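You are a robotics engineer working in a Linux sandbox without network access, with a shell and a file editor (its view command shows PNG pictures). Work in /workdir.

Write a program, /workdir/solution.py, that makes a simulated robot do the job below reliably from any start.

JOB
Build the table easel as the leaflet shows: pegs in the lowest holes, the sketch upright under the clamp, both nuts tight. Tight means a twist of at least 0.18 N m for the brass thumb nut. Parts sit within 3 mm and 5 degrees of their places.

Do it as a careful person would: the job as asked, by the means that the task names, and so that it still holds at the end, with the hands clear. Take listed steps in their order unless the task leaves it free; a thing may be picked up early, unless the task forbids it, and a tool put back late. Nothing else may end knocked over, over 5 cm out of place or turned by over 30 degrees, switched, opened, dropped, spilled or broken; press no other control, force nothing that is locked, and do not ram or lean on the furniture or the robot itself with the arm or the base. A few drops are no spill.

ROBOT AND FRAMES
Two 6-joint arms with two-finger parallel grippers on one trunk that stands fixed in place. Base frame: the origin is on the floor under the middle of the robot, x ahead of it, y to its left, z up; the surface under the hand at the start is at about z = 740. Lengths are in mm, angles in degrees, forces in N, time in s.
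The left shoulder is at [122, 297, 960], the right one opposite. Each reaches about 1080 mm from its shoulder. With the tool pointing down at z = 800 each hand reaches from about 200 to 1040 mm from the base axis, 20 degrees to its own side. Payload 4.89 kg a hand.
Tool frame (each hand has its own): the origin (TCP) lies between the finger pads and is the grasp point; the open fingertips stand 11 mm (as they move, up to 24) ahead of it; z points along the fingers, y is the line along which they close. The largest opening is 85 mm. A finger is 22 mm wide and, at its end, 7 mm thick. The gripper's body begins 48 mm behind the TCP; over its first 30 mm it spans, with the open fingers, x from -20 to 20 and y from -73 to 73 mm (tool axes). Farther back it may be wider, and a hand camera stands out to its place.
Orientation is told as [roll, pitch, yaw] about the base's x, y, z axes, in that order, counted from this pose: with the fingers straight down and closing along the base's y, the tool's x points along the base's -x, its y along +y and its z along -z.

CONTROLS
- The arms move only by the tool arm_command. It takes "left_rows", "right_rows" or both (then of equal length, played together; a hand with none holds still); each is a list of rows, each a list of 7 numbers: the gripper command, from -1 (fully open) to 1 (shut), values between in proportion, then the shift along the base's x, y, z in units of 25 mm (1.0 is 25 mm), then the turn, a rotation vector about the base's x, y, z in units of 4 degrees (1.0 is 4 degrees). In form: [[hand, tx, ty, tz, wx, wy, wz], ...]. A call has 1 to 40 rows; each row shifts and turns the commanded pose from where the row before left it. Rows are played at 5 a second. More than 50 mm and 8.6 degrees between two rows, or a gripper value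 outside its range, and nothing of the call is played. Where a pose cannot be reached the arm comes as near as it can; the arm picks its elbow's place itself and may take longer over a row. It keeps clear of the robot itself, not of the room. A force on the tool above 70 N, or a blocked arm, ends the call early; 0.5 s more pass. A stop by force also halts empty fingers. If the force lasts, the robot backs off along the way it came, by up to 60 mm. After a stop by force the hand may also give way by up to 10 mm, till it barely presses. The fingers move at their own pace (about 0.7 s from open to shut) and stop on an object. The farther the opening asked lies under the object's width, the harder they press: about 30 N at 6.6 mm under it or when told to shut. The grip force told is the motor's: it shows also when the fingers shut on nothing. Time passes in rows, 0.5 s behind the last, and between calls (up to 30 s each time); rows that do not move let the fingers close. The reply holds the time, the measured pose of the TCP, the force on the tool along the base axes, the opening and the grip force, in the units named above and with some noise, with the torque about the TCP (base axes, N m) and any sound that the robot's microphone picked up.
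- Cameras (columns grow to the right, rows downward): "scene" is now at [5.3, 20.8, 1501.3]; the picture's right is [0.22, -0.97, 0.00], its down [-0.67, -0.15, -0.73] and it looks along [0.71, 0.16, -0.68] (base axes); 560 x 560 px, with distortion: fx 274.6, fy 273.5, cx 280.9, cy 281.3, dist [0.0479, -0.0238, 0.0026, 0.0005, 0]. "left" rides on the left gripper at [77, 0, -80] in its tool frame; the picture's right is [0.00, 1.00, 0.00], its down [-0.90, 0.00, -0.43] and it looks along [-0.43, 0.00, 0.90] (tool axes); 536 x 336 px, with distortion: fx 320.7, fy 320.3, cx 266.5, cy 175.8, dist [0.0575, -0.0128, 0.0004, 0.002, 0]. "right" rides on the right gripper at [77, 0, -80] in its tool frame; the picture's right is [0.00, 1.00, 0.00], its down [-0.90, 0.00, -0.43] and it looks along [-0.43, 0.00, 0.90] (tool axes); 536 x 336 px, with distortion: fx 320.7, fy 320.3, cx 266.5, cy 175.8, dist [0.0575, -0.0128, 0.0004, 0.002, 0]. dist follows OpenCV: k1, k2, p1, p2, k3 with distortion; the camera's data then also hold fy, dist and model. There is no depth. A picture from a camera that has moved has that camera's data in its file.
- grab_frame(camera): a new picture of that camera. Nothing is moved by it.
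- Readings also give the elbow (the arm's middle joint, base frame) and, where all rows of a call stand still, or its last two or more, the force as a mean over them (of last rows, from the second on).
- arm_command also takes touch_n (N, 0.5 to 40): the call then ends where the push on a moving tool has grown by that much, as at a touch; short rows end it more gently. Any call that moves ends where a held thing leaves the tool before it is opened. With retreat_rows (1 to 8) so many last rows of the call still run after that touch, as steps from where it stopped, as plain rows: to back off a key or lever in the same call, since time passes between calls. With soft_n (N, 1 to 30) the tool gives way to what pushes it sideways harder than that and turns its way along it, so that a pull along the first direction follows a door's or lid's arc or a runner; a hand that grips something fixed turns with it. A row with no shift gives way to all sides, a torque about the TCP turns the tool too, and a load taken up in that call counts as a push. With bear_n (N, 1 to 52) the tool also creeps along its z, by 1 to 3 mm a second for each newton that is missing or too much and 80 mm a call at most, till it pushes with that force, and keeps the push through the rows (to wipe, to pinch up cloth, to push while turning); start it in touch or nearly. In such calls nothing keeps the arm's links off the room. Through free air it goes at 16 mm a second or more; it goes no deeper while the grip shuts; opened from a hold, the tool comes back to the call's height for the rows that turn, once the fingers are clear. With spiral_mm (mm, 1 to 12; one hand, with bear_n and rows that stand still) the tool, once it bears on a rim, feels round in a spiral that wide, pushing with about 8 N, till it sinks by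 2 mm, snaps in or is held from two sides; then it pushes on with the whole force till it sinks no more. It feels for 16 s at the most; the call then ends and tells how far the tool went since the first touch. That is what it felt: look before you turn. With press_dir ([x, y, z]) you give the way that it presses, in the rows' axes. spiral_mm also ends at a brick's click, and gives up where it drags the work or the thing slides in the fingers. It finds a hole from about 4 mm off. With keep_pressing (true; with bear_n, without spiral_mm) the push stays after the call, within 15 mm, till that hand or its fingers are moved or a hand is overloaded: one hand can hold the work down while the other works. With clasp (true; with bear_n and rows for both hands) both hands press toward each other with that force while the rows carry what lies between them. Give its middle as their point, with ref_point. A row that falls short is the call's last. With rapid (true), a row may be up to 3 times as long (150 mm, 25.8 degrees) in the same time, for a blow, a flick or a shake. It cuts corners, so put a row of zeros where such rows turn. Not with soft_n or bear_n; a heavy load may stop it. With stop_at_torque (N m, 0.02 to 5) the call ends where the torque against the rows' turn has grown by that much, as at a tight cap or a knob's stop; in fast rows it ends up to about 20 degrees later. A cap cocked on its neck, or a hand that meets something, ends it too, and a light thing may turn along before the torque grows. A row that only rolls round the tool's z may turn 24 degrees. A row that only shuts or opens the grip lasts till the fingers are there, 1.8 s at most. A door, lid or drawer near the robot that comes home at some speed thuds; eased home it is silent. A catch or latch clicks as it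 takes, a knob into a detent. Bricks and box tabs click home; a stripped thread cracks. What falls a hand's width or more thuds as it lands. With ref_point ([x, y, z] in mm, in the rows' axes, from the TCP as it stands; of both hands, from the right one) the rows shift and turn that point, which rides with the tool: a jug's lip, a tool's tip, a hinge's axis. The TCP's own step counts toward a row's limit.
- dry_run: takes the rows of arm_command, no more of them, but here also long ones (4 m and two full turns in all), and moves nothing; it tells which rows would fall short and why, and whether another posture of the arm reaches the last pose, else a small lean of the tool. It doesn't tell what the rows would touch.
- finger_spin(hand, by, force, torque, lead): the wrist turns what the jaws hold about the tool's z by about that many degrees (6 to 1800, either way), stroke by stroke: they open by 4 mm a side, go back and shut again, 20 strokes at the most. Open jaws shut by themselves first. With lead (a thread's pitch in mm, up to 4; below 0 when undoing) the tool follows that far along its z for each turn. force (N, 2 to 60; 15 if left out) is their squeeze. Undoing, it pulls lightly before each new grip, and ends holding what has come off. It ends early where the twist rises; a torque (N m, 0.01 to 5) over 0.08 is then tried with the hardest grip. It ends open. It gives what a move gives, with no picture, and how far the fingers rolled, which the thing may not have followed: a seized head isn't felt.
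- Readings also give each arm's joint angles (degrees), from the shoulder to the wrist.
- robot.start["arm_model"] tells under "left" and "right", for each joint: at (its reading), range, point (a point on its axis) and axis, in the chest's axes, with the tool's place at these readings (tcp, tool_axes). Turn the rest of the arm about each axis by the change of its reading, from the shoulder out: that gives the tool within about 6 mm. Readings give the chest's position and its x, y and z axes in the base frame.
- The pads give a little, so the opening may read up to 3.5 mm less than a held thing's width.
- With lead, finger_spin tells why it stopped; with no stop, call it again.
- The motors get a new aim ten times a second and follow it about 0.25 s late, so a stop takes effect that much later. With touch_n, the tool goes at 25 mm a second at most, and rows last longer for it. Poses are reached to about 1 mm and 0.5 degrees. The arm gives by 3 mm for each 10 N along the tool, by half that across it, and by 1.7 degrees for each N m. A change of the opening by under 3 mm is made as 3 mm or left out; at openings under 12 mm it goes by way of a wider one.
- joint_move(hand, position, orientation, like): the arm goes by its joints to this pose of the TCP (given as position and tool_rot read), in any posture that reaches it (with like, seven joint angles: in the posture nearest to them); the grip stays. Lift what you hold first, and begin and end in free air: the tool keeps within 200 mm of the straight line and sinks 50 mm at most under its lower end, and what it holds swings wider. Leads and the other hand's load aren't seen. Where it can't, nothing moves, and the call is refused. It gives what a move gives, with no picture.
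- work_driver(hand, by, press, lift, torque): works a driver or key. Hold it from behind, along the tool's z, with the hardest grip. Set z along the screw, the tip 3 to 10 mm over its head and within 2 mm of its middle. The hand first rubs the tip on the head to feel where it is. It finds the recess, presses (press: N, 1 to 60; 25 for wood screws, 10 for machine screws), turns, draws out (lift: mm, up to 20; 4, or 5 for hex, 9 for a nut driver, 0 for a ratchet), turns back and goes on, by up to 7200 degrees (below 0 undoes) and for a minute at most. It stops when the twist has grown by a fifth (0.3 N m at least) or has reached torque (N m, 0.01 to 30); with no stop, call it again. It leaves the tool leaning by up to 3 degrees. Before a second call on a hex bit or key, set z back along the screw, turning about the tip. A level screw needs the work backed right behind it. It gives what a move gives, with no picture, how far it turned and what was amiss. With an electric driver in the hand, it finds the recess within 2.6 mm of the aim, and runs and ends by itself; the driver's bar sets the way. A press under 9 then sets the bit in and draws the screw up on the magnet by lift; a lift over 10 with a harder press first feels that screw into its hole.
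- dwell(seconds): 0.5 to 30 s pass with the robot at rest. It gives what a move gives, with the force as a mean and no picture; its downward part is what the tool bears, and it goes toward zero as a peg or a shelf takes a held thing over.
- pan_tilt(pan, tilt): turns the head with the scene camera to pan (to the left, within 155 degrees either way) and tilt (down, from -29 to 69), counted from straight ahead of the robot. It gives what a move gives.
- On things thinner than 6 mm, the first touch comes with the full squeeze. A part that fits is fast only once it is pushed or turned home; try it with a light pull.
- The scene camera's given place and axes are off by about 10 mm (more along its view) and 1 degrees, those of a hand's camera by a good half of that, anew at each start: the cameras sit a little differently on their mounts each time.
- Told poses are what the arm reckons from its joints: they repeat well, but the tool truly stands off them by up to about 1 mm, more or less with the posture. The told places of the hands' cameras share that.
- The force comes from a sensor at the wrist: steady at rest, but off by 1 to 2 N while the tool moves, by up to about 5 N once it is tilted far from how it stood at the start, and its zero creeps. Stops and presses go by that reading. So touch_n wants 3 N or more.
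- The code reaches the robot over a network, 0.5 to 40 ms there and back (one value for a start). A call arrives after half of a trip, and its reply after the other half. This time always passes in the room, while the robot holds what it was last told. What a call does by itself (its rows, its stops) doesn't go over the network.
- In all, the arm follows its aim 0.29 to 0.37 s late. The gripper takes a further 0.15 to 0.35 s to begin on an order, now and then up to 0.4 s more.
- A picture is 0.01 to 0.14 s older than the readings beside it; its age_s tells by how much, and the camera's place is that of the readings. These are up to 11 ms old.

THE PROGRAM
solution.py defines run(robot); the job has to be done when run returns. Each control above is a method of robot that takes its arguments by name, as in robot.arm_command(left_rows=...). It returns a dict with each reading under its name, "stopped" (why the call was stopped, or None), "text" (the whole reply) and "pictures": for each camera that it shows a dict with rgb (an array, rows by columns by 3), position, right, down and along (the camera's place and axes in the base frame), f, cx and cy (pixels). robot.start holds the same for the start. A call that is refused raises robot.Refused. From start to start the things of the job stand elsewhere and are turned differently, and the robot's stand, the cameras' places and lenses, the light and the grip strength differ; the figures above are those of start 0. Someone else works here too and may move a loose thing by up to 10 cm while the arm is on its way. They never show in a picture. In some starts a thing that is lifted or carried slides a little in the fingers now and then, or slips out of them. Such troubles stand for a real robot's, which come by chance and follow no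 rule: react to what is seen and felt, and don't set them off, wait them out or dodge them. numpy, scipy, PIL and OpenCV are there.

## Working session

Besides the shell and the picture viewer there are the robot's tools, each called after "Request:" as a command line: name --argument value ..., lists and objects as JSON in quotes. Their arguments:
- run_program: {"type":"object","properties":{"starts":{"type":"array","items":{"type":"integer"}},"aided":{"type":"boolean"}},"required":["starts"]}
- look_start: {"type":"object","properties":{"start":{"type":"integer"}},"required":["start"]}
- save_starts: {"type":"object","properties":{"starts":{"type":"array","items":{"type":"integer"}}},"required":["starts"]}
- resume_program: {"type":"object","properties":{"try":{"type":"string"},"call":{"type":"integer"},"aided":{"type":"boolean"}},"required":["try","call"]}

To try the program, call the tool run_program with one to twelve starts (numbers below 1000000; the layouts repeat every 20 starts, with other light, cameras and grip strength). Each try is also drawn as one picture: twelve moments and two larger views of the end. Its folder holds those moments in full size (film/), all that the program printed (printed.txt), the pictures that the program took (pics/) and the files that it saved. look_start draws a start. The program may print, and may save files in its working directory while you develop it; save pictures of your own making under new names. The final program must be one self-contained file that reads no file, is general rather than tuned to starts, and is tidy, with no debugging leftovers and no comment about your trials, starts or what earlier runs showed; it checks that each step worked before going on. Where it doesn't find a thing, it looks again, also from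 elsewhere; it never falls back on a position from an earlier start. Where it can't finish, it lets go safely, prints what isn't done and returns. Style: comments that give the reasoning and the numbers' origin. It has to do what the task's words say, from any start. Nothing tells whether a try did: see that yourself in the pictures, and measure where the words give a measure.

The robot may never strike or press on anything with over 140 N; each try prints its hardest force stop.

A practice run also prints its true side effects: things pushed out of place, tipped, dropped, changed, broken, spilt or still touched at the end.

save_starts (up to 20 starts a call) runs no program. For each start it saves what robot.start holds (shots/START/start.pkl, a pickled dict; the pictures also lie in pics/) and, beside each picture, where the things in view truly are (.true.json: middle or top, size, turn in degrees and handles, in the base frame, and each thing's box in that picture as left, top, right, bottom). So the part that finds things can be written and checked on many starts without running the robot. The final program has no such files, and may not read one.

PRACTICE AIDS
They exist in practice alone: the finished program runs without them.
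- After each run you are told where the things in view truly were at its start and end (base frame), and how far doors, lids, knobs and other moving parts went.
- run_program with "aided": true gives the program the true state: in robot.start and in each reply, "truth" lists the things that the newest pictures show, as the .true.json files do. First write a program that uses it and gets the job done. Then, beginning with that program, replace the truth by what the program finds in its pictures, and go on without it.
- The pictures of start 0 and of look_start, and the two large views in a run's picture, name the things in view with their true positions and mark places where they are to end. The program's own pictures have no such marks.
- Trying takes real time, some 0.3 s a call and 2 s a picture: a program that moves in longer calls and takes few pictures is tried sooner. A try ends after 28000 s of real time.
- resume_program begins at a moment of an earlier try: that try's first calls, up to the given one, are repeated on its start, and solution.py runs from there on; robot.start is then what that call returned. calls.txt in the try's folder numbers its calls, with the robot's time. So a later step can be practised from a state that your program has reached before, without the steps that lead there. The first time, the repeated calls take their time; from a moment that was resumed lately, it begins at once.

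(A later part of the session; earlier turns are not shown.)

```bash
cd /workdir/dev; cat p8_hands.py; cat probe_canvas.py; cat build.py
```

```text
# ---------------------------------------------------------------------------
# Taking things and setting them down.
# ---------------------------------------------------------------------------
HOVER = 55.0        # the hand stops this high over a grip, where its camera sees the thing
ENOUGH, AMPLE = 4.0, 14.0       # clearances: the least that is taken, and the most that counts


class Grip:
    """The tool's pose in a thing's frame.

    The fingers come down the floor's z and close along its y; their lowest corner ends at
    its origin. lean tips the hand about the closing line, above 0 with the camera up. cant
    tips it sideways, which gains 4 mm of reach a degree, but may leave the thing askew
    between the pads. cost says how much less the grip is liked, in mm of clearance.
    A grip that skims goes on down until the fingers touch what the thing lies on.
    """

    def __init__(self, floor, width, lean, cant, cost, skims=False):
        lean_lift, cant_lift = np.abs(np.sin(np.radians([lean, cant]))) * [11, width / 2 + 12]
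        tips = floor @ shift(0, 0, lean_lift + cant_lift)
        hand = DOWN @ ry(lean) @ shift(0, 0, -tip_reach(width))
        self.tool, self.entry = tips @ hand, tips @ rx(cant) @ hand
        self.width, self.cost, self.skims = width, cost, skims
        self.builds = cost < 10 and not cant    # the others only serve to lay a thing elsewhere


def all_round(step):
    return [rz(a) for a in range(0, 360, step)]


@functools.lru_cache(maxsize=None)
def grips(kind):
    """The fingertips stay 1.5 mm over what a thing lies on."""
    def plain(floor, width, cost=0, cants=(0, -8, 8), leans=(0, -18, 18, -35, 35)):
        return [(floor @ way, width, lean, cant, cost + abs(lean) / 8 + abs(cant) / 2)
                for way in all_round(180) for lean in leans for cant in cants]

    def along_post(z, half):
        return shift(0, half - 1.5, z) @ rx(90) @ rz(90)

    def aslant(z, width, angle, aside, depth):
        """At an angle to a round thing's axis, so that it can be given a quarter turn."""
        return [(shift(0, 0, z) @ ry(side * angle) @ shift(side * aside, 0, -depth), width, 0, 0, 10)
                for side in (-1, 1)]

    def by_end(length, y, z, roll, width):
        """At 45 degrees on the end of a board that lies rolled so, to stand it on the other."""
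        return [(shift(side * (length / 2 - 14), y, z) @ rx(-roll) @ rz(90 - 90 * side * np.sign(lean)),
                 width, lean, 0, 10) for side in (-1, 1) for lean in (-45, 45)]

    table = {
        "base": plain(SOCKETS @ shift(0, 0, -29), 38, cants=[0]),
        # The hand leans towards the stud, so that it is above the foot when the upright
        # stands, and the camera sees the foot. The less it leans, the lower it must hold.
        "upright": [(rz(a) @ along_post(z, half), width, lean, 0, cost)
                    for a, half, width in ((0, 8, 22), (90, 11, 16))
                    for z, lean, cost in ((96, 52, 0), (82, 40, 1), (70, 28, 3))]
        + plain(along_post(120, 8), 22, 10) + plain(rz(90) @ along_post(120, 11), 16, 10),
        # Leaning, the hand is above the peg's axis at the hole, with the camera looking down on it.
        "peg": [(shift(6, 0, 23), 13.8, -22, 0, 0), (shift(5, 0, 22), 13.8, -40, 0, 3),
                (shift(0, 0, 24), 13.8, 0, 0, 10), (shift(-5, 0, 22), 13.8, 40, 0, 10)]
        # One that lies is taken by its head, or beside a wall by its two ends.
        + [(shift(5.6, 0, 29) @ ry(-90), 13.8, 50, 0, 4)] + plain(shift(5.4, 0, 32) @ ry(-90), 13.8, 10, [0])
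        + [(shift(5.4, y, 24) @ ry(-90) @ rz(a), 47.7, lean, 0, 14)
           for y, lean in ((-6, 0), (6, 0), (0, -25), (0, 25)) for a in (-90, 90)],
        # The hand cannot pass between the uprights, so it holds the ledge outside them.
        "ledge": [(shift(86 * side, -9, 1.5) @ rz(90 - 90 * side * np.sign(lean)), 50, lean, 0, cost)
                  for side in (-1, 1) for lean, cost in ((48, 0), (58, 2), (-38, 4))] + plain(shift(0, -9, 1.5), 50, 10)
        + by_end(200, -9, 13, 180, 50) + by_end(200, -6, 6, 90, 12) + by_end(200, -12, 8.7, -90, 17.4),
        "canvas": plain(shift(0, 0, CANVAS[2] - 35), CANVAS[1], cants=[0]),
        "clamp": plain(shift(0, -9, -3.5), 50) + by_end(164, -9, -3.5, 0, 50)
        + by_end(164, -9, 10.5, 180, 50) + by_end(164, -6, 3.3, 90, 17.4) + by_end(164, -12, 3.3, -90, 17.4),
        "rail": plain(shift(0, 0, 1.5), 24) + by_end(170, 0, 1.5, 0, 24) + by_end(170, -9, 6, 90, 12),
        # The fingers pass the washer on both sides of its ridge. Leaning, the pads take it
        # near their lower corners. On a flat top only the very corners get down to it.
        "washer": [(shift(0, 0, -3), 21, 0, 0, 0), (shift(-5, 0, -4), 21, 22, 0, 2), (shift(5, 0, -4), 21, -22, 0, 3),
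                   (shift(-5.8, 0, 1.3), 21, 58, 0, 9, True)],
        # A nut that has rolled up to a wall is taken by its faces.
        "nut": [(shift(0, 0, 2), 26.5, 0, 0, 0), (shift(0, 0, 2), 26.5, 25, 0, 10)]
        + aslant(9.75, 26.5, 45, 0, 4) + aslant(9.75, 26.5, 135, 8, 2.5)
        + plain(shift(8, 0, 9.75) @ ry(-90), 26.5, 10, [0], (0, -20, 20))
        + [(shift(10, 0, 7.5) @ ry(-90) @ rz(a), 15, lean, 0, 14) for a in (-90, 90) for lean in (0, -15, 15)],
        "cup": [(shift(0, 0, 16), 47, lean, 0, abs(lean) / 3) for lean in (0, -15, 15)]
        + [grip for angle in (45, 68, 90, 112, 135) for grip in aslant(28, 47, angle, 0, 10)],
    }
    return [Grip(way @ floor, *rest) for floor, *rest in table[kind] for way in likenesses(kind)]


def likenesses(kind):
    """The turns after which a thing is as before."""
    return all_round(15 if kind == "washer" else 30 if kind in ROUND else 180 if kind in ("upright", "rail") else 360)


def level(thing):
    """The thing's pose, turned level on the side that is lowest now."""
    ups = [(rest @ way)[2, :3] for rest in LOOKS[thing.kind][2] for way in likenesses(thing.kind)]
    return turn(swing(thing.pose[:3, :3] @ max(ups, key=lambda up: up @ thing.pose[2, :3]), Z)) @ thing.pose


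def quarter_turns(kind, pose):
    """The rests that bring an overturned part nearer to upright. A round one goes by way
    of its side, and a board by way of an end, as a finger would otherwise get under it."""
    if kind not in ("nut", "cup", "ledge", "clamp", "rail") or pose[2, 2] > 0.7:
        return []
    if pose[2, 2] < -0.5 or (kind not in ROUND and abs(pose[2, 0]) < 0.7):
        return [ry(90) @ way for way in (likenesses(kind) if kind in ROUND else all_round(180))]
    return [shift()]


Hold = collections.namedtuple("Hold", "merit arm grip opening place source", defaults=[None] * 3)


class Hands(Room):
    def __init__(self, robot):
        super().__init__(robot)
        self.latest = None      # the kind of thing that a hand last went for
        self.tried = []         # the tool's poses in all grips so far; one that comes up again has failed

    def park(self, arm):
        if gap(arm.aim, arm.rest)[0] > 20:
            self.travel(arm, arm.rest)

    def loose(self, kind=None):
        return [t for t in self.things if t.place is None and t.kind in ([kind] if kind else MOVABLE)]

    def holds(self, thing, pose, among=None, but=(), setting=False):
        """The ways to take a thing that rests at the pose, or for setting it down there, best
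        first; among: only these ways. Wide fingers forgive more, narrow ones fit in gaps."""
        found, there = [], Thing(thing.kind, pose)
        if not setting and any(lies_on(t, there) for t in self.loose() if t is not thing and t not in but):
            return []
        # Fingers that are still round a thing after setting it down would take it along.
        least = there.outline()[:, 2].max() + 28 - HOVER if setting else 0
        for arm in self.arms:
            obstacles = self.obstacles(arm, [thing, *but], [self.other(arm).rest])
            choice = [Hold(-g.cost, arm, g) for g in grips(thing.kind)] if among is None else among
            for hold in (h for h in choice if h.arm is arm):
                poses = [moved(pose @ (hold.grip.tool if setting else hold.grip.entry), (0, 0, dz))
                         for dz in (0, 25, HOVER)]
                if poses[0][2, 2] > -0.4 or poses[0][2, 3] < least:
                    continue
                failures = sum(sum(gap(poses[0], T)) < 15 for T in self.tried if not setting)
                if failures > 1 or self.room_along(arm, poses[:1], obstacles, hold.grip.width, close=True) < ENOUGH:
                    continue
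                options = []
                for spare, cost in [(9, 0)] if hold.grip.skims else [(22, 0), (14, 2), (9, 5)]:
                    width = hold.grip.width + spare
                    room = self.room_along(arm, poses, obstacles, width, close=True, enough=ENOUGH)
                    if room >= ENOUGH:
                        options.append((min(room, AMPLE) - cost + self.ease(arm, poses[2]), width))
                    if room == -np.inf or room >= AMPLE:
                        break
                if options:
                    merit, width = max(options)
                    merit += hold.merit - AMPLE - 4 * failures
                    found.append(hold._replace(merit=merit, opening=min(width, hold.opening or 85)))
        return sorted(found, key=lambda hold: -hold.merit)

    @staticmethod
    def ease(arm, T):
        """0 for a pose well inside the joints' ranges and on the arm's own side, else less."""
        return min(arm.slack(arm.posture(T)[0]) - 30, 0) / 6 + min(arm.sign * T[1, 3], 0) / 100

    def free_spots(self, thing, keep_off=(), rests=None):
        """Poses in which the thing could be set down, as it lies or in the given rests, with
        25 mm of bare table round it; those in easy reach and near to it come first."""
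        here = thing.middle()
        rests = [figure(thing.kind, rest)[0] for rest in rests or [level(thing)]]
        taken = [t.footprint() for t in self.things if t is not thing] + list(keep_off)
        grid = sorted(itertools.product(range(420, 860, 30), range(-540, 570, 30)),
                      key=lambda p: abs(p[0] - 600) + 0.3 * abs(abs(p[1]) - 250) + 0.3 * np.hypot(*(p - here[:2])))
        border = 90 if thing.kind in ROUND and abs(rests[0][2, 2]) < 0.5 else 10    # on its side, it may roll
        offered = collections.defaultdict(list)     # a spot next to one that was no use is no use either
        for (x, y), yaw in itertools.product(grid, (0, 180, 90, -90, 45, -45, 135, -135)):
            if all(np.hypot(x - u, y - v) > 80 for u, v in offered[yaw]):
                spots = [shift(x, y, self.table) @ rz(yaw) @ rest for rest in rests]
                patch = Thing(thing.kind, spots[0]).footprint(25)
                if inset(self.top, cv2.boxPoints(patch)).min() > border and not any(overlap(patch, t) for t in taken):
                    offered[yaw].append((x, y))
                    yield from spots

    def shift_to(self, thing, spots, wanted=None):
        """Move a thing to the first of the spots that a hand can take it to, and where
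        wanted(pose) holds. A round one that is turned over may drop its last 4 mm."""
        first = self.holds(thing, thing.pose)
        for spot in itertools.islice(spots if first else (), 400):
            drop = 4 * (thing.kind in ROUND and spot[2, :3] @ thing.pose[2, :3] < 0.7)
            holds = self.holds(thing, moved(spot, (0, 0, drop)), first, setting=True)
            if holds and (wanted is None or wanted(spot)):
                self.take(thing, holds[0])
                if not self.set_down(holds[0].arm, spot):
                    raise Trouble("the %s met something on the way down" % thing.kind)
                return True
        return False

    def sight(self, arm, thing):
        """Find a resting thing exactly in a new picture. A search far round its outline finds
        one that has shifted, but may catch on what the cup mirrors; so a near one is made too."""
        view = arm.look()
        move, edges = max((fit([view], [thing], shift(*thing.middle()), CLOSE_UP, self.solids([thing]), reaches)
                           for reaches in ((14, 8, 4, 2.5), (4, 2.5))), key=lambda found: found[1])
        log("sight", thing.kind, untwist(inv(shift(*thing.middle())) @ move @ shift(*thing.middle())), edges)  #DEV
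        shot("sight_" + thing.kind, view, [Thing(thing.kind, move @ thing.pose)], self.solids([thing]))  #DEV
        if edges < 0.5:
            raise Trouble("the %s is not where it was" % thing.kind)
        thing.pose = move @ thing.pose

    def take(self, thing, hold):
        arm, grip, self.latest = hold.arm, hold.grip, thing.kind
        log("take", thing.kind, arm.side, "merit %.1f cost %.1f opening %d" % (hold.merit, grip.cost, hold.opening))  #DEV
        self.tried.append(thing.pose @ grip.entry)
        self.park(self.other(arm))
        arm.opening = hold.opening
        self.travel(arm, moved(thing.pose @ grip.entry, (0, 0, HOVER)))
        self.sight(arm, thing)
        target = thing.pose @ grip.entry
        arm.way_out = moved(target, (0, 0, HOVER))
        arm.play(between(arm.aim, moved(target, (0, 0, HOVER - 5))) + between(arm.way_out, target, 5)[1:], touch_n=5)
        if grip.skims and not arm.reply["stopped"]:
            arm.line(moved(target, (0, 0, -5)), 0.5, touch_n=3)
        log("  down", untwist(inv(target) @ arm.pose), arm.force, arm.reply["stopped"], extra(arm))  #DEV
        off = untwist(inv(target) @ arm.pose)
        if np.linalg.norm(off[:3]) > 3.5 + 3 * grip.skims:
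            raise Trouble("the fingers met something on the way down to the " + thing.kind)
        # The full squeeze would shoot a washer out from between the pads' corners.
        arm.jaws(grip.width - 3 if grip.skims else 0)
        log("  shut", untwist(inv(target) @ arm.pose), arm.width, arm.squeeze, arm.force)  #DEV
        if not -3.5 < arm.width - grip.width < (0.8 if grip.builds else 2.5) or arm.squeeze < 8:
            arm.jaws(hold.opening)
            raise Trouble("the fingers did not close on the " + thing.kind)
        # The pads centre and square the thing; only a miss in their own plane remains.
        arm.gripped = thing.held = inv(grip.tool @ twist(off * [1, 0, 1, 0, 1, 0]))
        arm.load, arm.hold = thing, hold._replace(source=thing.pose)
        if arm.line(arm.way_out, 12):
            raise Trouble("the %s did not come up" % thing.kind)
        arm.way_out = None

    def in_hand(self, arm, view):
        """Measure how the load lies between the pads, and return the share of its edges met.
        The camera sees the pads' plane edge-on, so it tells the load's tilt to 2 degrees only
        and its depth to 1.5 mm. The grip tells more, as the load rested level at a known
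        height, unless the picture shows that it has slid."""
        thing = arm.load
        if arm.width < arm.hold.grip.width - 3.5 or arm.squeeze < 3:
            arm.lost = True
            raise Trouble("the %s has slipped out of the fingers" % thing.kind)
        screens = self.solids([thing])
        up = (arm.gripped @ inv(arm.hold.source))[:3, 2]
        pads = arm.pose @ shift(0, 0, 12) @ ry(np.degrees(np.arctan2(up[0], up[2])))
        gripped = arm.pose @ arm.gripped

        def trial(sigma, x=0, z=0, tilt=0):
            pose = pads @ shift(x, 0, z) @ ry(tilt) @ inv(pads) @ gripped
            move, edges = fit([view], [Thing(thing.kind, pose)], pads, sigma, screens, (12, 6, 3, 2.5))
            return edges, move @ pose

        def likelihood(found):
            """A long slide or a tilt needs more proof than a short one, and one against gravity most."""
            move = found[1] @ inv(gripped)
            slide = apply(move, pads[:3, 3]) - pads[:3, 3]
            return found[0] - 0.005 * np.linalg.norm(slide) - 0.01 * gap(shift(), move)[1] \
                - 0.02 * max(min(slide[2], slide @ pads[:3, 2]), 0)

        edges, pose = trial((1.5, 0.3, 0.25, 0.1, 0.08, 0.2))
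        log("  in hand", untwist(inv(pads) @ pose @ inv(gripped) @ pads), edges)  #DEV
        if edges < 0.8:
            starts = [(x, 0) for x in (-12, -6, 6, 12)] + [(0, z) for z in (-18, -12, -6, 0, 6)]
            found = [trial((3, 0.3, 3, 0.2, 0.1, 0.2), *start) for start in starts]
            # A peg and an upright point away from the camera, and the canvas shows one edge only.
            if thing.kind not in ("peg", "upright", "canvas"):
                found += [trial((3, 0.3, 3, 0.2, 3.7, 0.2), 0, z, tilt) for z in (-12, -6, 0) for tilt in (-8, 0, 8)]
            slid = max(found, key=likelihood)
            log("  loose", untwist(inv(pads) @ slid[1] @ inv(gripped) @ pads)[[0, 2, 4]], slid[0], likelihood(slid))  #DEV
            if likelihood(slid) > max(edges + 0.12, 0.42):
                log("  SLID")  #DEV
                edges, pose = slid
                arm.gripped = inv(arm.pose) @ pose
        thing.held = inv(arm.pose) @ pose
        return edges

    def let_go(self, arm, way_out, spare=12):
        arm.jaws(arm.hold.grip.width + spare)
        self.solids()
        arm.load.held = None
        arm.load, arm.way_out = None, way_out
        arm.back_out()

    def set_down(self, arm, spot, doubt=False):
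        """Lower the load until it touches; returns False, with the load still held, if that
        is too high. Where it is in doubt or not seen, it may hang up to 25 mm lower."""
        thing = arm.load
        self.travel(arm, moved(spot @ inv(thing.held), (0, 0, HOVER - 15)))
        early = 25 if self.in_hand(arm, arm.look()) < 0.3 or doubt else 6
        heights = [*range(32, early, -4), *range(early, -7, -1)]
        target = spot @ inv(thing.held)
        arm.way_out = moved(target, (0, 0, HOVER))
        arm.play(between(arm.aim, moved(target, (0, 0, 36)), 8) + [moved(target, (0, 0, dz)) for dz in heights],
                 touch_n=4)
        log("  set down", arm.pose[:3, 3] - target[:3, 3], arm.force, arm.reply["stopped"])  #DEV
        if arm.pose[2, 3] > target[2, 3] + early:
            arm.back_out()
            return False
        self.let_go(arm, arm.way_out)
        thing.pose = spot
        return True


def overlap(a, b):
    return cv2.rotatedRectangleIntersection(a, b)[0] > 0


def lies_on(upper, lower):
    """Whether a part has fallen onto another. The thinnest boards' middles are then 12 mm apart."""
    return upper.kind in LIGHT and upper.middle()[2] > lower.middle()[2] + 6 \
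        and overlap(upper.footprint(-3), lower.footprint())
def run(robot):
    T={}
    for cam in ('scene','left','right'):
        for t in robot.grab_frame(camera=cam)['truth']:
            if t['centre'][2]>780: T[t['name'],round(t['centre'][1]/60)]=t
    print('TRUE','; '.join('%s %s tilt %s'%(t['name'],t['centre'],t['tilt']) for t in T.values()))
    s=robot.start; print([s[k] for k in('left_position','left_tool_rot','left_contact_force','left_ft_torque','left_width','stopped')])
# build.py [final] [strict] [stop=N] [resume=TRY:STEP] [extra files]
import sys,glob,pickle,base64
src=''.join(open(p).read() for p in sorted(glob.glob('/workdir/dev/p[0-9]*_*.py')))
args=sys.argv[1:]; kv=dict(a.split('=') for a in args if '=' in a)
if 'final' in args: src=''.join(l for l in src.splitlines(True) if not l.rstrip().endswith('#DEV'))
else:
    res=None
    if 'resume' in kv:
        t,k=kv['resume'].split(':'); raw=open(f'/workdir/runs/{t}/state_{int(k):02d}.pkl','rb').read(); res=base64.b64encode(raw).decode()
        tm=pickle.loads(raw)['time']; calls=[l.split() for l in open(f'/workdir/runs/{t}/calls.txt')]
        print('resume at call',[c for c in calls if abs(float(c[1])-tm)<.16],tm)
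    src+='\n\n'+open('/workdir/dev/x_dev.py').read()+f'\nSTRICT={"strict" in args}\nSTOP={kv.get("stop",99)}\nRESUME={res!r}\n'
    for e in args:
        if e.endswith('.py'): src+='\n\n'+open('/workdir/dev/'+e).read()
open('/workdir/solution.py','w').write(src)
print(len(src.splitlines()),'lines')
```

```bash
cd /workdir/dev; cat p3_parts.py p5_arm.py; cat x_dev.py
```

```text
# ---------------------------------------------------------------------------
# The kit. Sizes were measured on the parts; places follow the leaflet.
# In each part's frame x runs along the easel's width, -y is the front and z is up.
# ---------------------------------------------------------------------------
SPAN = 60.0             # the uprights stand this far to each side of the middle
PLATE = 19.8            # the top of the base's plate, which stands on low feet
SOCKET_DEPTH = 36.0
POST = 235.0            # an upright's wood; its stud goes on to STUD_TIP
STUD_TIP = 257.0
LOW_HOLE = 68.0         # the lowest of three peg holes, 35 mm apart
BOARD = 12.0            # thickness of ledge, clamp and rail
LEDGE_Z = LOW_HOLE + 7  # the ledge lies on the pegs' 14 mm heads
CANVAS = np.array([178.0, 16.0, 127.0])
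SOCKETS = shift(0, 28.6, 57.3) @ rx(-10)            # top of the base's block, leaning back
FEET = SOCKETS @ shift(0, 0, -SOCKET_DEPTH)         # the sockets' floors
# A socket is 0.5 mm wider than its upright, which therefore sags back by 0.8 degrees more.
EASEL = FEET @ shift(0, 0, SOCKET_DEPTH / 2) @ rx(-0.8) @ shift(0, 0, -SOCKET_DEPTH / 2)
RECESS = shift(82, -50, PLATE)
FLIP = rx(180)
ROUND = ("peg", "washer", "nut", "cup")
SEATS = {                                           # where the block keeps its small parts
    "nut": [shift(60, -28, 20), shift(60, 28, 20)],
    "washer": [shift(-70, -24, 28), shift(-15, -24, 28)],
    "peg": [shift(-70, 24, 4), shift(-15, 24, 4)],
}


def base_shape():
    s = Shape()
    s.box((240, 160, 17), shift(0, 0, PLATE - 8.5))
    s.solids.append((shift(0, 0, 1.5), np.array([110.0, 70.0, 1.5])))
    s.box((190, 38, 44), SOCKETS @ shift(0, 0, -22), skip=("-z",))
    for side in (-1, 1):
        s.rim(SOCKETS @ shift(side * SPAN), 22.5, 16.5)
    s.ring(RECESS, 44.4)
    return s


def upright_shape():
    s = Shape()
    s.box((22, 16, POST - 8), shift(0, 0, POST / 2), skip=("-z", "+z"))
    for z, up in ((0, -1), (POST, 1)):      # the ends have chamfers 2 mm wide and 4 mm high
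        for side in (-1, 1):
            s.edge((-11, 8 * side, z - 4 * up), (11, 8 * side, z - 4 * up), side * Y, unit((0, 2 * side, up)), step=2)
            s.edge((11 * side, -8, z - 4 * up), (11 * side, 8, z - 4 * up), side * X, unit((2 * side, 0, up)), step=2)
            s.edge((-9, 6 * side, z), (9, 6 * side, z), up * Z, unit((0, 2 * side, up)), step=2)
            s.edge((9 * side, -6, z), (9 * side, 6, z), up * Z, unit((2 * side, 0, up)), step=2)
        s.solids.append((shift(0, 0, z - 2 * up), np.array([9.0, 6.0, 2.0])))
    for k in range(3):
        for side in (-1, 1):
            s.ring(shift(0, 8 * side, LOW_HOLE + 35 * k) @ rx(-90 * side), 8.2)
    s.round(shift(), POST, STUD_TIP - 1, 5.8)
    s.ring(shift(0, 0, STUD_TIP), 3.9, outer=True)      # the flat on the stud's chamfered tip
    s.solids.append((shift(0, 0, (POST + STUD_TIP) / 2 - 1), np.array([2.0, 2.0, 11.5])))
    return s


def slider_shape(length):
    """Ledge or clamp; the origin is on the board's underside, between the square holes."""
    s = Shape()
    for side in (-1, 1):
        s.rim(shift(side * SPAN, 0, BOARD), 23, 17)
        s.rim(shift(side * SPAN) @ FLIP, 23, 17)
    if length == 200:       # the ledge: one lip, on top at the front
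        s.box((length, 50, BOARD), shift(0, -9, 6), skip=("-y+z",))
        s.box((length, 3.8, 5.4), shift(0, -32, 14.7), skip=("-z",))
    else:                   # the clamp: two lips underneath
        s.box((length, 50, BOARD), shift(0, -9, 6), skip=("-y-z", "+y-z"))
        for y in (-32, 14):
            s.box((length, 3.8, 5.4), shift(0, y, -2.7), skip=("+z",))
    return s


def canvas_shape():
    """Close up, only an end of its top tells where it is lengthwise, so the ends get as many
    points as the long edges have worth."""
    s = plain_shape(CANVAS)
    for side in (-1, 1):
        s.edge(*(CANVAS * (side / 2, y, 1) for y in (-0.5, 0.5)), Z, side * X, step=0.9)
    return s


def rail_shape():
    s = Shape()
    s.box((170, 24, BOARD), shift(0, 0, 6))
    for side in (-1, 1):
        s.ring(shift(side * SPAN, 0, BOARD), 7.9)
        s.ring(shift(side * SPAN) @ FLIP, 7.9)
    return s


def turned_shape(*sections, bore=None):
    """A round part from (z0, z1, d0, d1) sections; its solids are the inscribed boxes."""
    s = Shape()
    for z0, z1, d0, d1 in sections:
        if z1 - z0 > 3:
            s.round(shift(), z0, z1, d0, d1)
        s.ring(shift(0, 0, z0) @ FLIP, d0, outer=True)
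        s.ring(shift(0, 0, z1), d1, outer=True)
        for a in (0, 30, 60):
            s.solids.append((shift(0, 0, (z0 + z1) / 2) @ rz(a), np.array([0.35 * d0, 0.35 * d0, (z1 - z0) / 2])))
    if bore:
        s.ring(shift(0, 0, sections[0][0]) @ FLIP, bore)
        s.ring(shift(0, 0, sections[-1][1]), bore)
    return s


def peg_shape():
    """The origin is at the tip of the 16 mm pin, which tapers over its first 2 mm."""
    s = turned_shape((1.7, 16, 7.7, 7.7), (16.4, 47.7, 13.7, 13.7))
    s.solids.append((shift(0, 0, 1), np.array([1.8, 1.8, 1.0])))
    return s


def cup_shape():
    s = turned_shape((0, 49.8, 41.5, 48))
    s.ring(shift(0, 0, 49.6), 45)
    s.solids += [(shift(0, 0, 37) @ rz(a), np.array([15.8, 15.8, 11.5])) for a in (0, 30, 60)]
    return s


def plain_shape(size, lift=0.0):
    s = Shape()
    s.box(size, shift(0, 0, lift + size[2] / 2))
    return s


def leaflet_shape():
    """A card that leans back by 32 degrees, and the foot plate behind it."""
    s = Shape()
    s.box((425, 2, 312), rx(-32) @ shift(0, 1, 156), skip=("+y",))
    s.solids.append((shift(0, 75, 2), np.array([212.0, 75.0, 2.0])))
    return s


def block_shape():
    """The small parts' block, with a ridge under each washer."""
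    s = plain_shape((200, 100, 20))
    s.solids += [(seat @ shift(0, 0, -4), np.array([4.0, 18.0, 4.0])) for seat in SEATS["washer"]]
    return s


def holder_shape():
    s = plain_shape((120, 70, 8))
    s.solids.append((shift(0, 0, 15), np.array([60.0, 16.0, 15.0])))
    return s


SHAPES = {
    "base": base_shape(),
    "upright": upright_shape(),
    "peg": peg_shape(),
    "ledge": slider_shape(200),
    "canvas": canvas_shape(),
    "clamp": slider_shape(164),
    "rail": rail_shape(),
    "washer": turned_shape((0, 2, 21, 21), bore=6.4),
    "nut": turned_shape((0, 4, 15, 15), (5, 15, 25.8, 25), bore=5.9),
    "cup": cup_shape(),
    "block": block_shape(),
    "holder": holder_shape(),
    "leaflet": leaflet_shape(),
}


# ---------------------------------------------------------------------------
# One arm: its kinematics, the room it takes, and its moves.
# ---------------------------------------------------------------------------
DOWN = np.diag([-1.0, 1.0, -1.0, 1.0])      # the tool at roll = pitch = yaw = 0
CAMERA = shift(77, 0, -80)                  # the hand camera's mount in the tool frame
CAMERA[:3, :3] = np.array([Y, unit((-0.903, 0, -0.43)), unit((-0.43, 0, 0.903))]).T


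class Trouble(Exception):
    """A step did not work out; the text says how."""


def tip_reach(width):
    """How far the fingertips stand ahead of the TCP: 11 mm open, 24 mm nearly shut,
    swinging on 57 mm links in between."""
    return 24 - 57 + np.sqrt(57 ** 2 - (width / 2 - 6.3) ** 2)


def finger_boxes(width):
    """Pad, finger and knuckle on each side, as boxes in the tool frame."""
    tip, y = tip_reach(width), width / 2
    return [(shift(0, side * (y + dy), tip + dz), np.array(half)) for side in (-1, 1)
            for dy, dz, half in ((3.7, -19, (11, 3.7, 19)), (10, -22, (8, 4, 17)), (16, -53, (18, 16, 18)))]


def pad_shape(width):
    """The edges of the finger pads' inner faces, short of their rounded corners."""
    s, tip = Shape(), tip_reach(width)
    for side in (-1, 1):
        y = side * (width / 2 + 0.1)
        for x in (-11, 11):
            s.edge((x, y, tip - 32), (x, y, tip - 4), -side * Y, step=1.5)
        s.edge((-8, y, tip + 0.2), (8, y, tip + 0.2), -side * Y, step=1.5)
        # The camera sees the finger's end where its rounded corner turns away.
        s.edge((11, y + side * 1.0, tip - 3), (11, y + side * 6.2, tip - 3), X, step=0.5)
    return s


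@functools.lru_cache(maxsize=64)
def hand_balls(width):
    """The gripper as balls (x, y, z, radius) in the tool frame."""
    tip, y = tip_reach(width), width / 2
    balls = [(0, 0, -68, 22), (0, 0, -108, 40), (0, 0, -140, 42), (0, 0, -185, 42),   # body and flange
             (-42, 0, -88, 17), (-42, 0, -106, 17), (55, 0, -100, 10), (81, 0, -89, 20)]  # boxes, camera
    for side in (-1, 1):
        balls += [(x, side * (y + 3.5), tip - back, 3.5) for x in (-7.5, 0, 7.5) for back in (3.5, 12, 22)]
        balls += [(0, side * (y + 8), tip - 14, 7), (0, side * (y + 8), tip - 26, 8), (0, side * 25, -68, 21)]
        for x in (-7, 7):
            balls += [(x, side * (y + 14), tip - 46, 12), (x, side * (38 + 0.28 * width), -50 - 0.1 * width, 12),
                      (x, side * (46 + 0.17 * width), -66 - 0.12 * width, 12)]
    return np.array(balls)


def between(A, B, step=25.0, angle=7.0, spin=0):
    """Poses from A (left out) to B: the TCP goes straight, the tool's axis swings the short
    way, and the tool rolls about that axis, by spin whole turns more than it must."""
    tilt = swing(A[:3, 2], B[:3, 2])
    roll = heading((inv(turn(tilt) @ A) @ B)[:3, 0]) + 360 * spin
    n = max(1, int(np.ceil(max(gap(A, B)[0] / step, np.linalg.norm([*tilt, roll]) / angle))))
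    poses = []
    for t in np.arange(1, n + 1) / n:
        T = turn(tilt * t) @ A @ rz(roll * t)
        T[:3, 3] = (1 - t) * A[:3, 3] + t * B[:3, 3]
        poses.append(T)
    return poses


def angle_about(axis, a, b):
    a, b = a - axis * (a @ axis), b - axis * (b @ axis)
    return np.degrees(np.arctan2(axis @ np.cross(a, b), a @ b))


class Arm:
    def __init__(self, robot, side):
        self.robot, self.side = robot, side
        self.sign = 1 if side == "left" else -1
        model = robot.start["arm_model"][side]
        chest = shift(*robot.start["chest position"])
        chest[:3, :3] = np.array(robot.start["chest axes"]).T
        used = [0, 1, 3, 4, 5, 6]       # the model's third joint is a fixed dummy
        self.at = np.array(model["at"])[used]
        self.range = np.array(model["range"], float)[used]
        self.range[2, 0] += 10          # near a straight elbow, the model's 6 mm of doubt matter
        self.points = apply(chest, np.array(model["point"])[used])
        self.axes = unit(np.array(model["axis"])[used] @ chest[:3, :3].T)
        self.tool = shift(*model["tcp"])
        self.tool[:3, :3] = np.array(model["tool_axes"]).T
        self.tool = chest @ self.tool
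        self.mount = CAMERA             # the camera's pose in the tool frame, until it is measured
        self.teal = None                # the tints of the table top in this camera
        self.opening = 85.0             # as asked for
        self.rest = shift(470, 460 * self.sign, 1160) @ DOWN    # where it waits, clear of the work
        self.load = self.hold = None    # the thing in the fingers, and how it was taken
        self.gripped = None             # its pose in the tool frame, going by the grip alone
        self.lost = False               # whether it has slipped out
        self.way_out = None             # in close quarters: the pose to back straight out to
        self.read(robot.start)
        self.aim = self.pose

    def read(self, reply):
        self.reply = reply
        heard(self)  #DEV
        self.pose = Rotation.from_euler("xyz", reply[self.side + "_tool_rot"], degrees=True).as_rotvec(degrees=True)
        self.pose = shift(*reply[self.side + "_position"]) @ turn(self.pose) @ DOWN
        self.force = np.array(reply.get(self.side + "_mean force", reply[self.side + "_contact_force"]), float)
        self.torque = np.array(reply[self.side + "_ft_torque"], float)
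        self.width = float(reply[self.side + "_width"])
        self.squeeze = float(reply[self.side + "_gripper_force"])
        return reply

    def posture(self, T):
        """Joint angles for a tool pose, with the elbow and wrist bent as at the start, and
        the points along the arm; None where the pose is out of reach."""
        up, lift, _, _, cross, roll = self.axes
        p = self.points
        wrist0 = p[5] + roll * ((p[4] - p[5]) @ roll)       # where the last two axes meet
        wrist = apply(T @ inv(self.tool), wrist0)
        offset, out = (wrist0 - p[0]) @ lift, (wrist - p[0])[:2]
        if np.linalg.norm(out) < abs(offset) + 80:
            return None
        pan = (heading(out) + np.degrees(np.arccos(offset / np.linalg.norm(out))) - heading(lift)) * up[2]
        swivel = shift(*p[0]) @ turn(up * pan) @ shift(*-p[0])
        T, wrist = inv(swivel) @ T, apply(inv(swivel), wrist)
        z0, z = self.tool[:3, 2], T[:3, 2]
        if abs(z @ lift) > 0.94:        # within 20 degrees of the wrist's singular pose
            return None
        pitch = angle_about(lift, np.cross(lift, z0), np.cross(lift, z))
        tilt = turn(lift * pitch)
        bend = angle_about(cross, z0, tilt[:3, :3].T @ z)
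        spin = angle_about(roll, self.tool[:3, 0], (tilt @ turn(cross * bend))[:3, :3].T @ T[:3, 0])
        fore_end = wrist + apply(tilt, p[3] - wrist0)
        upper, fore, span = (v - lift * (v @ lift) for v in (p[2] - p[1], p[3] - p[2], fore_end - p[1]))
        a, b, c = (np.linalg.norm(v) for v in (upper, fore, span))
        if not abs(a - b) < c < a + b:
            return None
        elbow = np.degrees(np.arccos((c * c - a * a - b * b) / (2 * a * b))) - angle_about(lift, upper, fore)
        shoulder = angle_about(lift, upper + apply(turn(lift * elbow), fore), span)
        change = np.array([pan, shoulder, elbow, (pitch - shoulder - elbow) * (self.axes[3] @ lift), bend, spin])
        middle = self.range.mean(1)
        q = middle + wrap(self.at + change - middle)
        knee = p[1] + apply(turn(lift * shoulder), p[2] - p[1])
        chain = [knee + lift * ((p[3] - p[2]) @ lift), fore_end, wrist + apply(tilt, p[4] - wrist0), wrist]
        return q, apply(swivel, chain)

    def tool_at(self, q):
        T = self.tool
        for point, axis, angle in zip(self.points[::-1], self.axes[::-1], (q - self.at)[::-1]):
            T = shift(*point) @ turn(axis * angle) @ shift(*-point) @ T
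        return T

    def slack(self, q):
        """Degrees left to the nearest joint stop."""
        return min((q - self.range[:, 0]).min(), (self.range[:, 1] - q).min())

    def allows(self, q, spare):
        """Whether the joints are so many degrees off their stops, and the elbow and wrist
        are not folded so far that the arm may meet its own hand."""
        return self.slack(q) >= spare and q[2] < 154 and q[4] < 145

    def balls(self, T, width, chain):
        """Hand, wrist and forearm as balls in the base frame. The forearm's end is 64 mm in
        radius and the wrist's links 46 mm; each gets the model's 6 mm of doubt on top."""
        hand = hand_balls(width)
        links = [np.c_[np.linspace(a, b, len(radii)), radii]
                 for a, b, radii in zip(chain, chain[1:], ([70] * 10, (70, 64, 52, 52), (52, 52, 52)))]
        return np.vstack([np.c_[apply(T, hand[:, :3]), hand[:, 3]]] + links)

    def rows(self, poses):
        rows, last = [], self.aim
        for T in poses:
            rows.append([1 - self.opening / 42.5, *(T[:3, 3] - last[:3, 3]) / 25, *rotvec_of(T @ inv(last)) / 4])
            last = T
        return [[float(v) for v in row] for row in rows]

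    def play(self, poses, **options):
        """Run through the poses; returns why the arm stopped early, or None."""
        for i in range(0, len(poses), 40):
            chunk = poses[i:i + 40]
            reply = self.read(self.robot.arm_command(**{self.side + "_rows": self.rows(chunk)}, **options))
            self.aim = chunk[-1]
            # A push bends the arm by up to 0.3 mm a newton; any more is a shortfall.
            off, askew = gap(self.aim, self.pose)
            short = off > 6 + 0.35 * np.linalg.norm(self.force) or askew > 4
            if reply["stopped"] or short or "bear_n" in options:
                self.aim = self.pose
            if self.load and "left the tool" in str(reply["stopped"]):
                self.lost = True
                raise Trouble("the %s has slipped out of the fingers" % self.load.kind)
            if reply["stopped"] or (short and "bear_n" not in options):
                return reply["stopped"] or "the arm fell short"
        return None

    def line(self, T, step=25.0, rest=0, **options):
        """Go straight to T, then stand for some rows, which gives a mean force."""
        return self.play(between(self.aim, T, step) + [T] * rest, **options)

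    def settle(self, T):
        """Go to T and take out the millimetre by which the arm stops off its aim."""
        aim = T
        for _ in range(4):
            stopped = self.line(aim, 5, rest=1)
            miss = T[:3, 3] - self.pose[:3, 3]
            if stopped or not 0.3 < np.linalg.norm(miss) < 3:
                break
            aim = moved(aim, miss)
        return stopped

    def back_out(self):
        if self.way_out is not None:
            self.line(self.way_out, 12)
            self.way_out = None

    def jaws(self, opening):
        self.opening = float(np.clip(opening, 0, 85))
        self.play([self.aim] * 3)

    def look(self):
        return keep(View(self.robot.grab_frame(camera=self.side)["pictures"][self.side], self))  #DEV
        return View(self.robot.grab_frame(camera=self.side)["pictures"][self.side], self)
import pickle,os,time,base64
np.set_printoptions(precision=2,suppress=True,linewidth=200)
DEV={'n':0,'W':None,'shots':True}
def log(*a):
    W=DEV['W']; t=max(x.reply['time_s'] for x in W.arms) if W else 0
    print('%6.1f'%t,*[('%.2f'%x if isinstance(x,float) else x) for x in a],flush=True,file=DEV.setdefault('file',None) or DEV.update(file=open('log.txt','w')) or DEV['file'])
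def heard(a):
    if DEV['W'] and extra(a): log('   #',a.side,extra(a),a.force,a.width)
def shot(name,v,things,screens=(),s=2):
    if not DEV['shots']: return
    v=copy.copy(v); v.load=[]
    im=cv2.resize(v.rgb[:,:,::-1],None,fx=s,fy=s,interpolation=cv2.INTER_CUBIC)
    for th in things:
        t=Trace(v,th.shape,inv(v.pose)@th.pose,[*screens,*[b for o in things if o is not th for b in o.solids()]]).search(2.5); m=t.match(np.zeros(len(t.uv)),1)[0]
        for p,mm in zip(t.uv,m): cv2.circle(im,tuple((((p+.5)*s-.5)*16).round().astype(int)),14,(0,255,0) if abs(mm)<.7 else (255,0,0) if abs(mm)<2 else (0,0,255),-1,cv2.LINE_AA,4)
    DEV['n']+=1; cv2.imwrite('s%03d_%s.jpg'%(DEV['n'],name),im,[cv2.IMWRITE_JPEG_QUALITY,88])
def keep(v):
    W=DEV['W']; DEV['v']=DEV.get('v',0)+1
    if DEV['shots']:
        pickle.dump(dict(rgb=v.rgb,f=v.f[0],fy=v.f[1],cx=v.c[0],cy=v.c[1],dist=v.dist,tool=v.tool,width=v.width,side=v.arm.side,mount=v.arm.mount,teal=v.arm.teal,table=W.table,top=W.top,time=v.arm.reply['time_s'],
            things=[(t.kind,t.pose,t.place,t.held) for t in W.things if t.kind in SHAPES]),open('v%03d.pkl'%DEV['v'],'wb'))
    return v
def extra(a): return [l.split('; the commanded')[0].replace('the force on the tool changed by as much as was asked','TOUCH') for l in a.reply['text'].split('\n') if not l.startswith(('left_','right_','left joints','right joints','chest','head','time_s'))] or ''
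def checkpoint(W,step):
    st=dict(doubted=W.doubted,block_x=W.block_x,step=step,table=W.table,top=W.top,things=[(t.kind,t.pose,t.place) for t in W.things],arms=[(a.mount,a.teal,a.opening,a.aim) for a in W.arms],time=max(x.reply['time_s'] for x in W.arms))
    pickle.dump(st,open('state_%02d.pkl'%(step+100*DEV.setdefault(step,0)),'wb')); log('== checkpoint',step+100*DEV[step]); DEV[step]+=1
def restore(W,st):
    W.table,W.top=st['table'],st['top']; W.things=[]
    for k,p,pl in st['things']:
        p=twist(untwist(p)); t=Thing(k,p); t.place=pl; W.things.append(t)
        if k=='base': W.base=t
    for a,(m,te,o,aim) in zip(W.arms,st['arms']): a.mount,a.teal,a.opening,a.aim=m,te,o,aim
    W.doubted=st.get('doubted',{k for k in COUNTS if W.missing(k)}); W.block_x=st.get('block_x',next((t.pose[:3,0] for t in W.loose('block')),None))
    return st['step']
```

```bash
cd /workdir; ls runs | tail -30; sed -n 265,295p runs/057_start218/calls.txt | cut -c1-260; ls runs/057_start218; for d in runs/06[0-4]*; do echo $d; cat $d/printed.txt | cut -c1-900; done
```

```text
049_start205
050_start205
051_start205
052_start205
053_start205
054_start122
054_start205
054_start75
054_start96
055_start205
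056_start75
057_start212
057_start213
057_start214
057_start215
057_start216
057_start217
057_start218
057_start219
057_start220
057_start221
057_start222
057_start223
058_start218
059_start218
060_start218
061_start216
062_start218
063_start218
064_start218
265 446.6 s arm_command
266 447.9 s arm_command
267 448.9 s arm_command
268 449.9 s arm_command
269 450.9 s arm_command
270 451.7 s arm_command
271 452.5 s arm_command
272 453.3 s arm_command
273 454.5 s arm_command
274 455.7 s arm_command
275 456.5 s arm_command
276 457.3 s arm_command
277 458.1 s arm_command
278 459.1 s arm_command
279 459.9 s arm_command
280 460.7 s arm_command
281 461.5 s arm_command
282 462.3 s arm_command
283 463.1 s arm_command
284 463.9 s arm_command
285 465.5 s arm_command
286 466.9 s arm_command
287 466.9 s grab_frame
288 473.0 s arm_command
289 473.0 s grab_frame
290 476.0 s arm_command
291 477.8 s arm_command
292 479.4 s arm_command
293 485.6 s arm_command
294 485.6 s grab_frame
295 488.0 s arm_command
calls.txt
film
film.png
pics
printed.txt
solution.py
runs/060_start218
TRUE canvas ledge [626.0, 85.0, 846.0] tilt 10; sketched canvas [629.0, 86.0, 913.0] tilt 12; canvas clamp [651.0, 90.0, 976.0] tilt 12; top rail [665.0, 92.0, 998.0] tilt 11; easel upright [633.0, 147.0, 888.0] tilt 11; brass washer [656.0, 151.0, 1005.0] tilt 11; easel upright [652.0, 30.0, 888.0] tilt 11; ledge peg [605.0, 143.0, 831.0] tilt 81; brass thumb nut [657.0, 151.0, 1014.0] tilt 11; brass thumb nut [677.0, 34.0, 1014.0] tilt 11
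[[470.1, 459.2, 1160.6], [0.1, -0.2, 0.1], [-0.1, 0.0, 0.7], [0.0, -0.03, -0.01], 40.3]
runs/061_start216
TRUE canvas ledge [593.0, 91.0, 846.0] tilt 9; sketched canvas [596.0, 92.0, 912.0] tilt 9; canvas clamp [617.0, 100.0, 976.0] tilt 16; top rail [631.0, 105.0, 998.0] tilt 11; easel upright [629.0, 41.0, 888.0] tilt 11; ledge peg [563.0, 144.0, 831.0] tilt 81; brass washer [652.0, 49.0, 1005.0] tilt 11; easel upright [589.0, 153.0, 888.0] tilt 11; ledge peg [603.0, 31.0, 831.0] tilt 81; brass washer [611.0, 161.0, 1005.0] tilt 11; brass thumb nut [613.0, 161.0, 1014.0] tilt 11; brass thumb nut [653.0, 49.0, 1014.0] tilt 11
[[470.0, 459.7, 1159.9], [-0.3, 0.0, 0.1], [-0.4, 1.8, -0.6], [-0.28, -0.06, -0.01], 37.6]
runs/062_start218
TRUE canvas ledge [623.0, 85.0, 846.0] tilt 9; sketched canvas [625.0, 85.0, 913.0] tilt 11; canvas clamp [648.0, 90.0, 976.0] tilt 16; easel upright [630.0, 147.0, 888.0] tilt 11; ledge peg [624.0, 25.0, 831.0] tilt 81; easel upright [651.0, 29.0, 888.0] tilt 11; ledge peg [603.0, 142.0, 831.0] tilt 81
[[659.0, 92.5, 1033.0], [-10.7, 0.3, -80.1], [-0.1, -0.1, -0.3], [0.01, 0.0, -0.04], 62.4]
runs/063_start218
TRUE canvas ledge [624.0, 85.0, 846.0] tilt 10; sketched canvas [630.0, 86.0, 912.0] tilt 11; canvas clamp [650.0, 91.0, 985.0] tilt 11; easel upright [631.0, 148.0, 888.0] tilt 11; ledge peg [625.0, 25.0, 831.0] tilt 80; easel upright [652.0, 29.0, 888.0] tilt 11; ledge peg [603.0, 142.0, 831.0] tilt 81
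[[652.4, 91.4, 998.7], [-10.6, 0.6, -80.2], [-0.2, -0.5, -0.2], [0.08, -0.04, -0.01], 50.0, None]
runs/064_start218
TRUE canvas ledge [624.0, 85.0, 845.0] tilt 11; sketched canvas [629.0, 86.0, 912.0] tilt 11; canvas clamp [648.0, 90.0, 976.0] tilt 11; easel upright [630.0, 147.0, 888.0] tilt 11; easel upright [651.0, 29.0, 888.0] tilt 11
[[650.2, 90.9, 990.1], [-10.7, 0.2, -80.2], [0.6, -0.7, 9.5], [-0.06, 0.11, -0.03], 50.0, None]
```

```bash
cd /workdir; ls runs/*/log.txt | tail -40
```

```text
runs/043_start129/log.txt
runs/043_start130/log.txt
runs/043_start131/log.txt
runs/043_start132/log.txt
runs/043_start133/log.txt
runs/043_start134/log.txt
runs/043_start135/log.txt
runs/043_start136/log.txt
runs/044_start137/log.txt
runs/044_start138/log.txt
runs/044_start139/log.txt
runs/044_start140/log.txt
runs/044_start141/log.txt
runs/044_start142/log.txt
runs/044_start143/log.txt
runs/044_start144/log.txt
runs/044_start145/log.txt
runs/044_start146/log.txt
runs/044_start147/log.txt
runs/044_start148/log.txt
runs/045_start149/log.txt
runs/045_start150/log.txt
runs/045_start151/log.txt
runs/045_start152/log.txt
runs/045_start153/log.txt
runs/045_start154/log.txt
runs/045_start155/log.txt
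runs/045_start156/log.txt
runs/045_start157/log.txt
runs/045_start158/log.txt
runs/046_start159/log.txt
runs/046_start160/log.txt
runs/047_start161/log.txt
runs/047_start162/log.txt
runs/047_start163/log.txt
runs/047_start164/log.txt
runs/047_start165/log.txt
runs/047_start166/log.txt
runs/047_start167/log.txt
runs/047_start168/log.txt
```

```bash
cd /workdir; cat > dev/probe_release.py <<'EOF'
import numpy as np
def show(robot,tag):
    T={}
    for cam in ('scene','left'):
        r=robot.grab_frame(camera=cam)
        for t in r['truth']:
            if 'canvas' in t['name']: T[t['name']]=t
    print(tag,'; '.join('%s %s %s'%(t['name'].split()[-1],t['centre'],t['tilt']) for t in T.values()),[r[k] for k in('left_position','left_tool_rot','left_contact_force','left_ft_torque','left_width')])
def run(robot):
    show(robot,'284')
    g=1-62/42.5
    robot.arm_command(left_rows=[[g,0,0,0,0,0,0]]*3)
    show(robot,'open')
    a=np.radians(10.7); b=np.radians(9.8)
    z=np.array([np.sin(a)*np.cos(b),np.sin(a)*np.sin(b),np.cos(a)])*11.25/25
    for k in range(4):
        robot.arm_command(left_rows=[[g,*map(float,z),0,0,0]])
        show(robot,'up%d'%k)
EOF
cp dev/probe_release.py solution.py
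```

```text
(no output)
```

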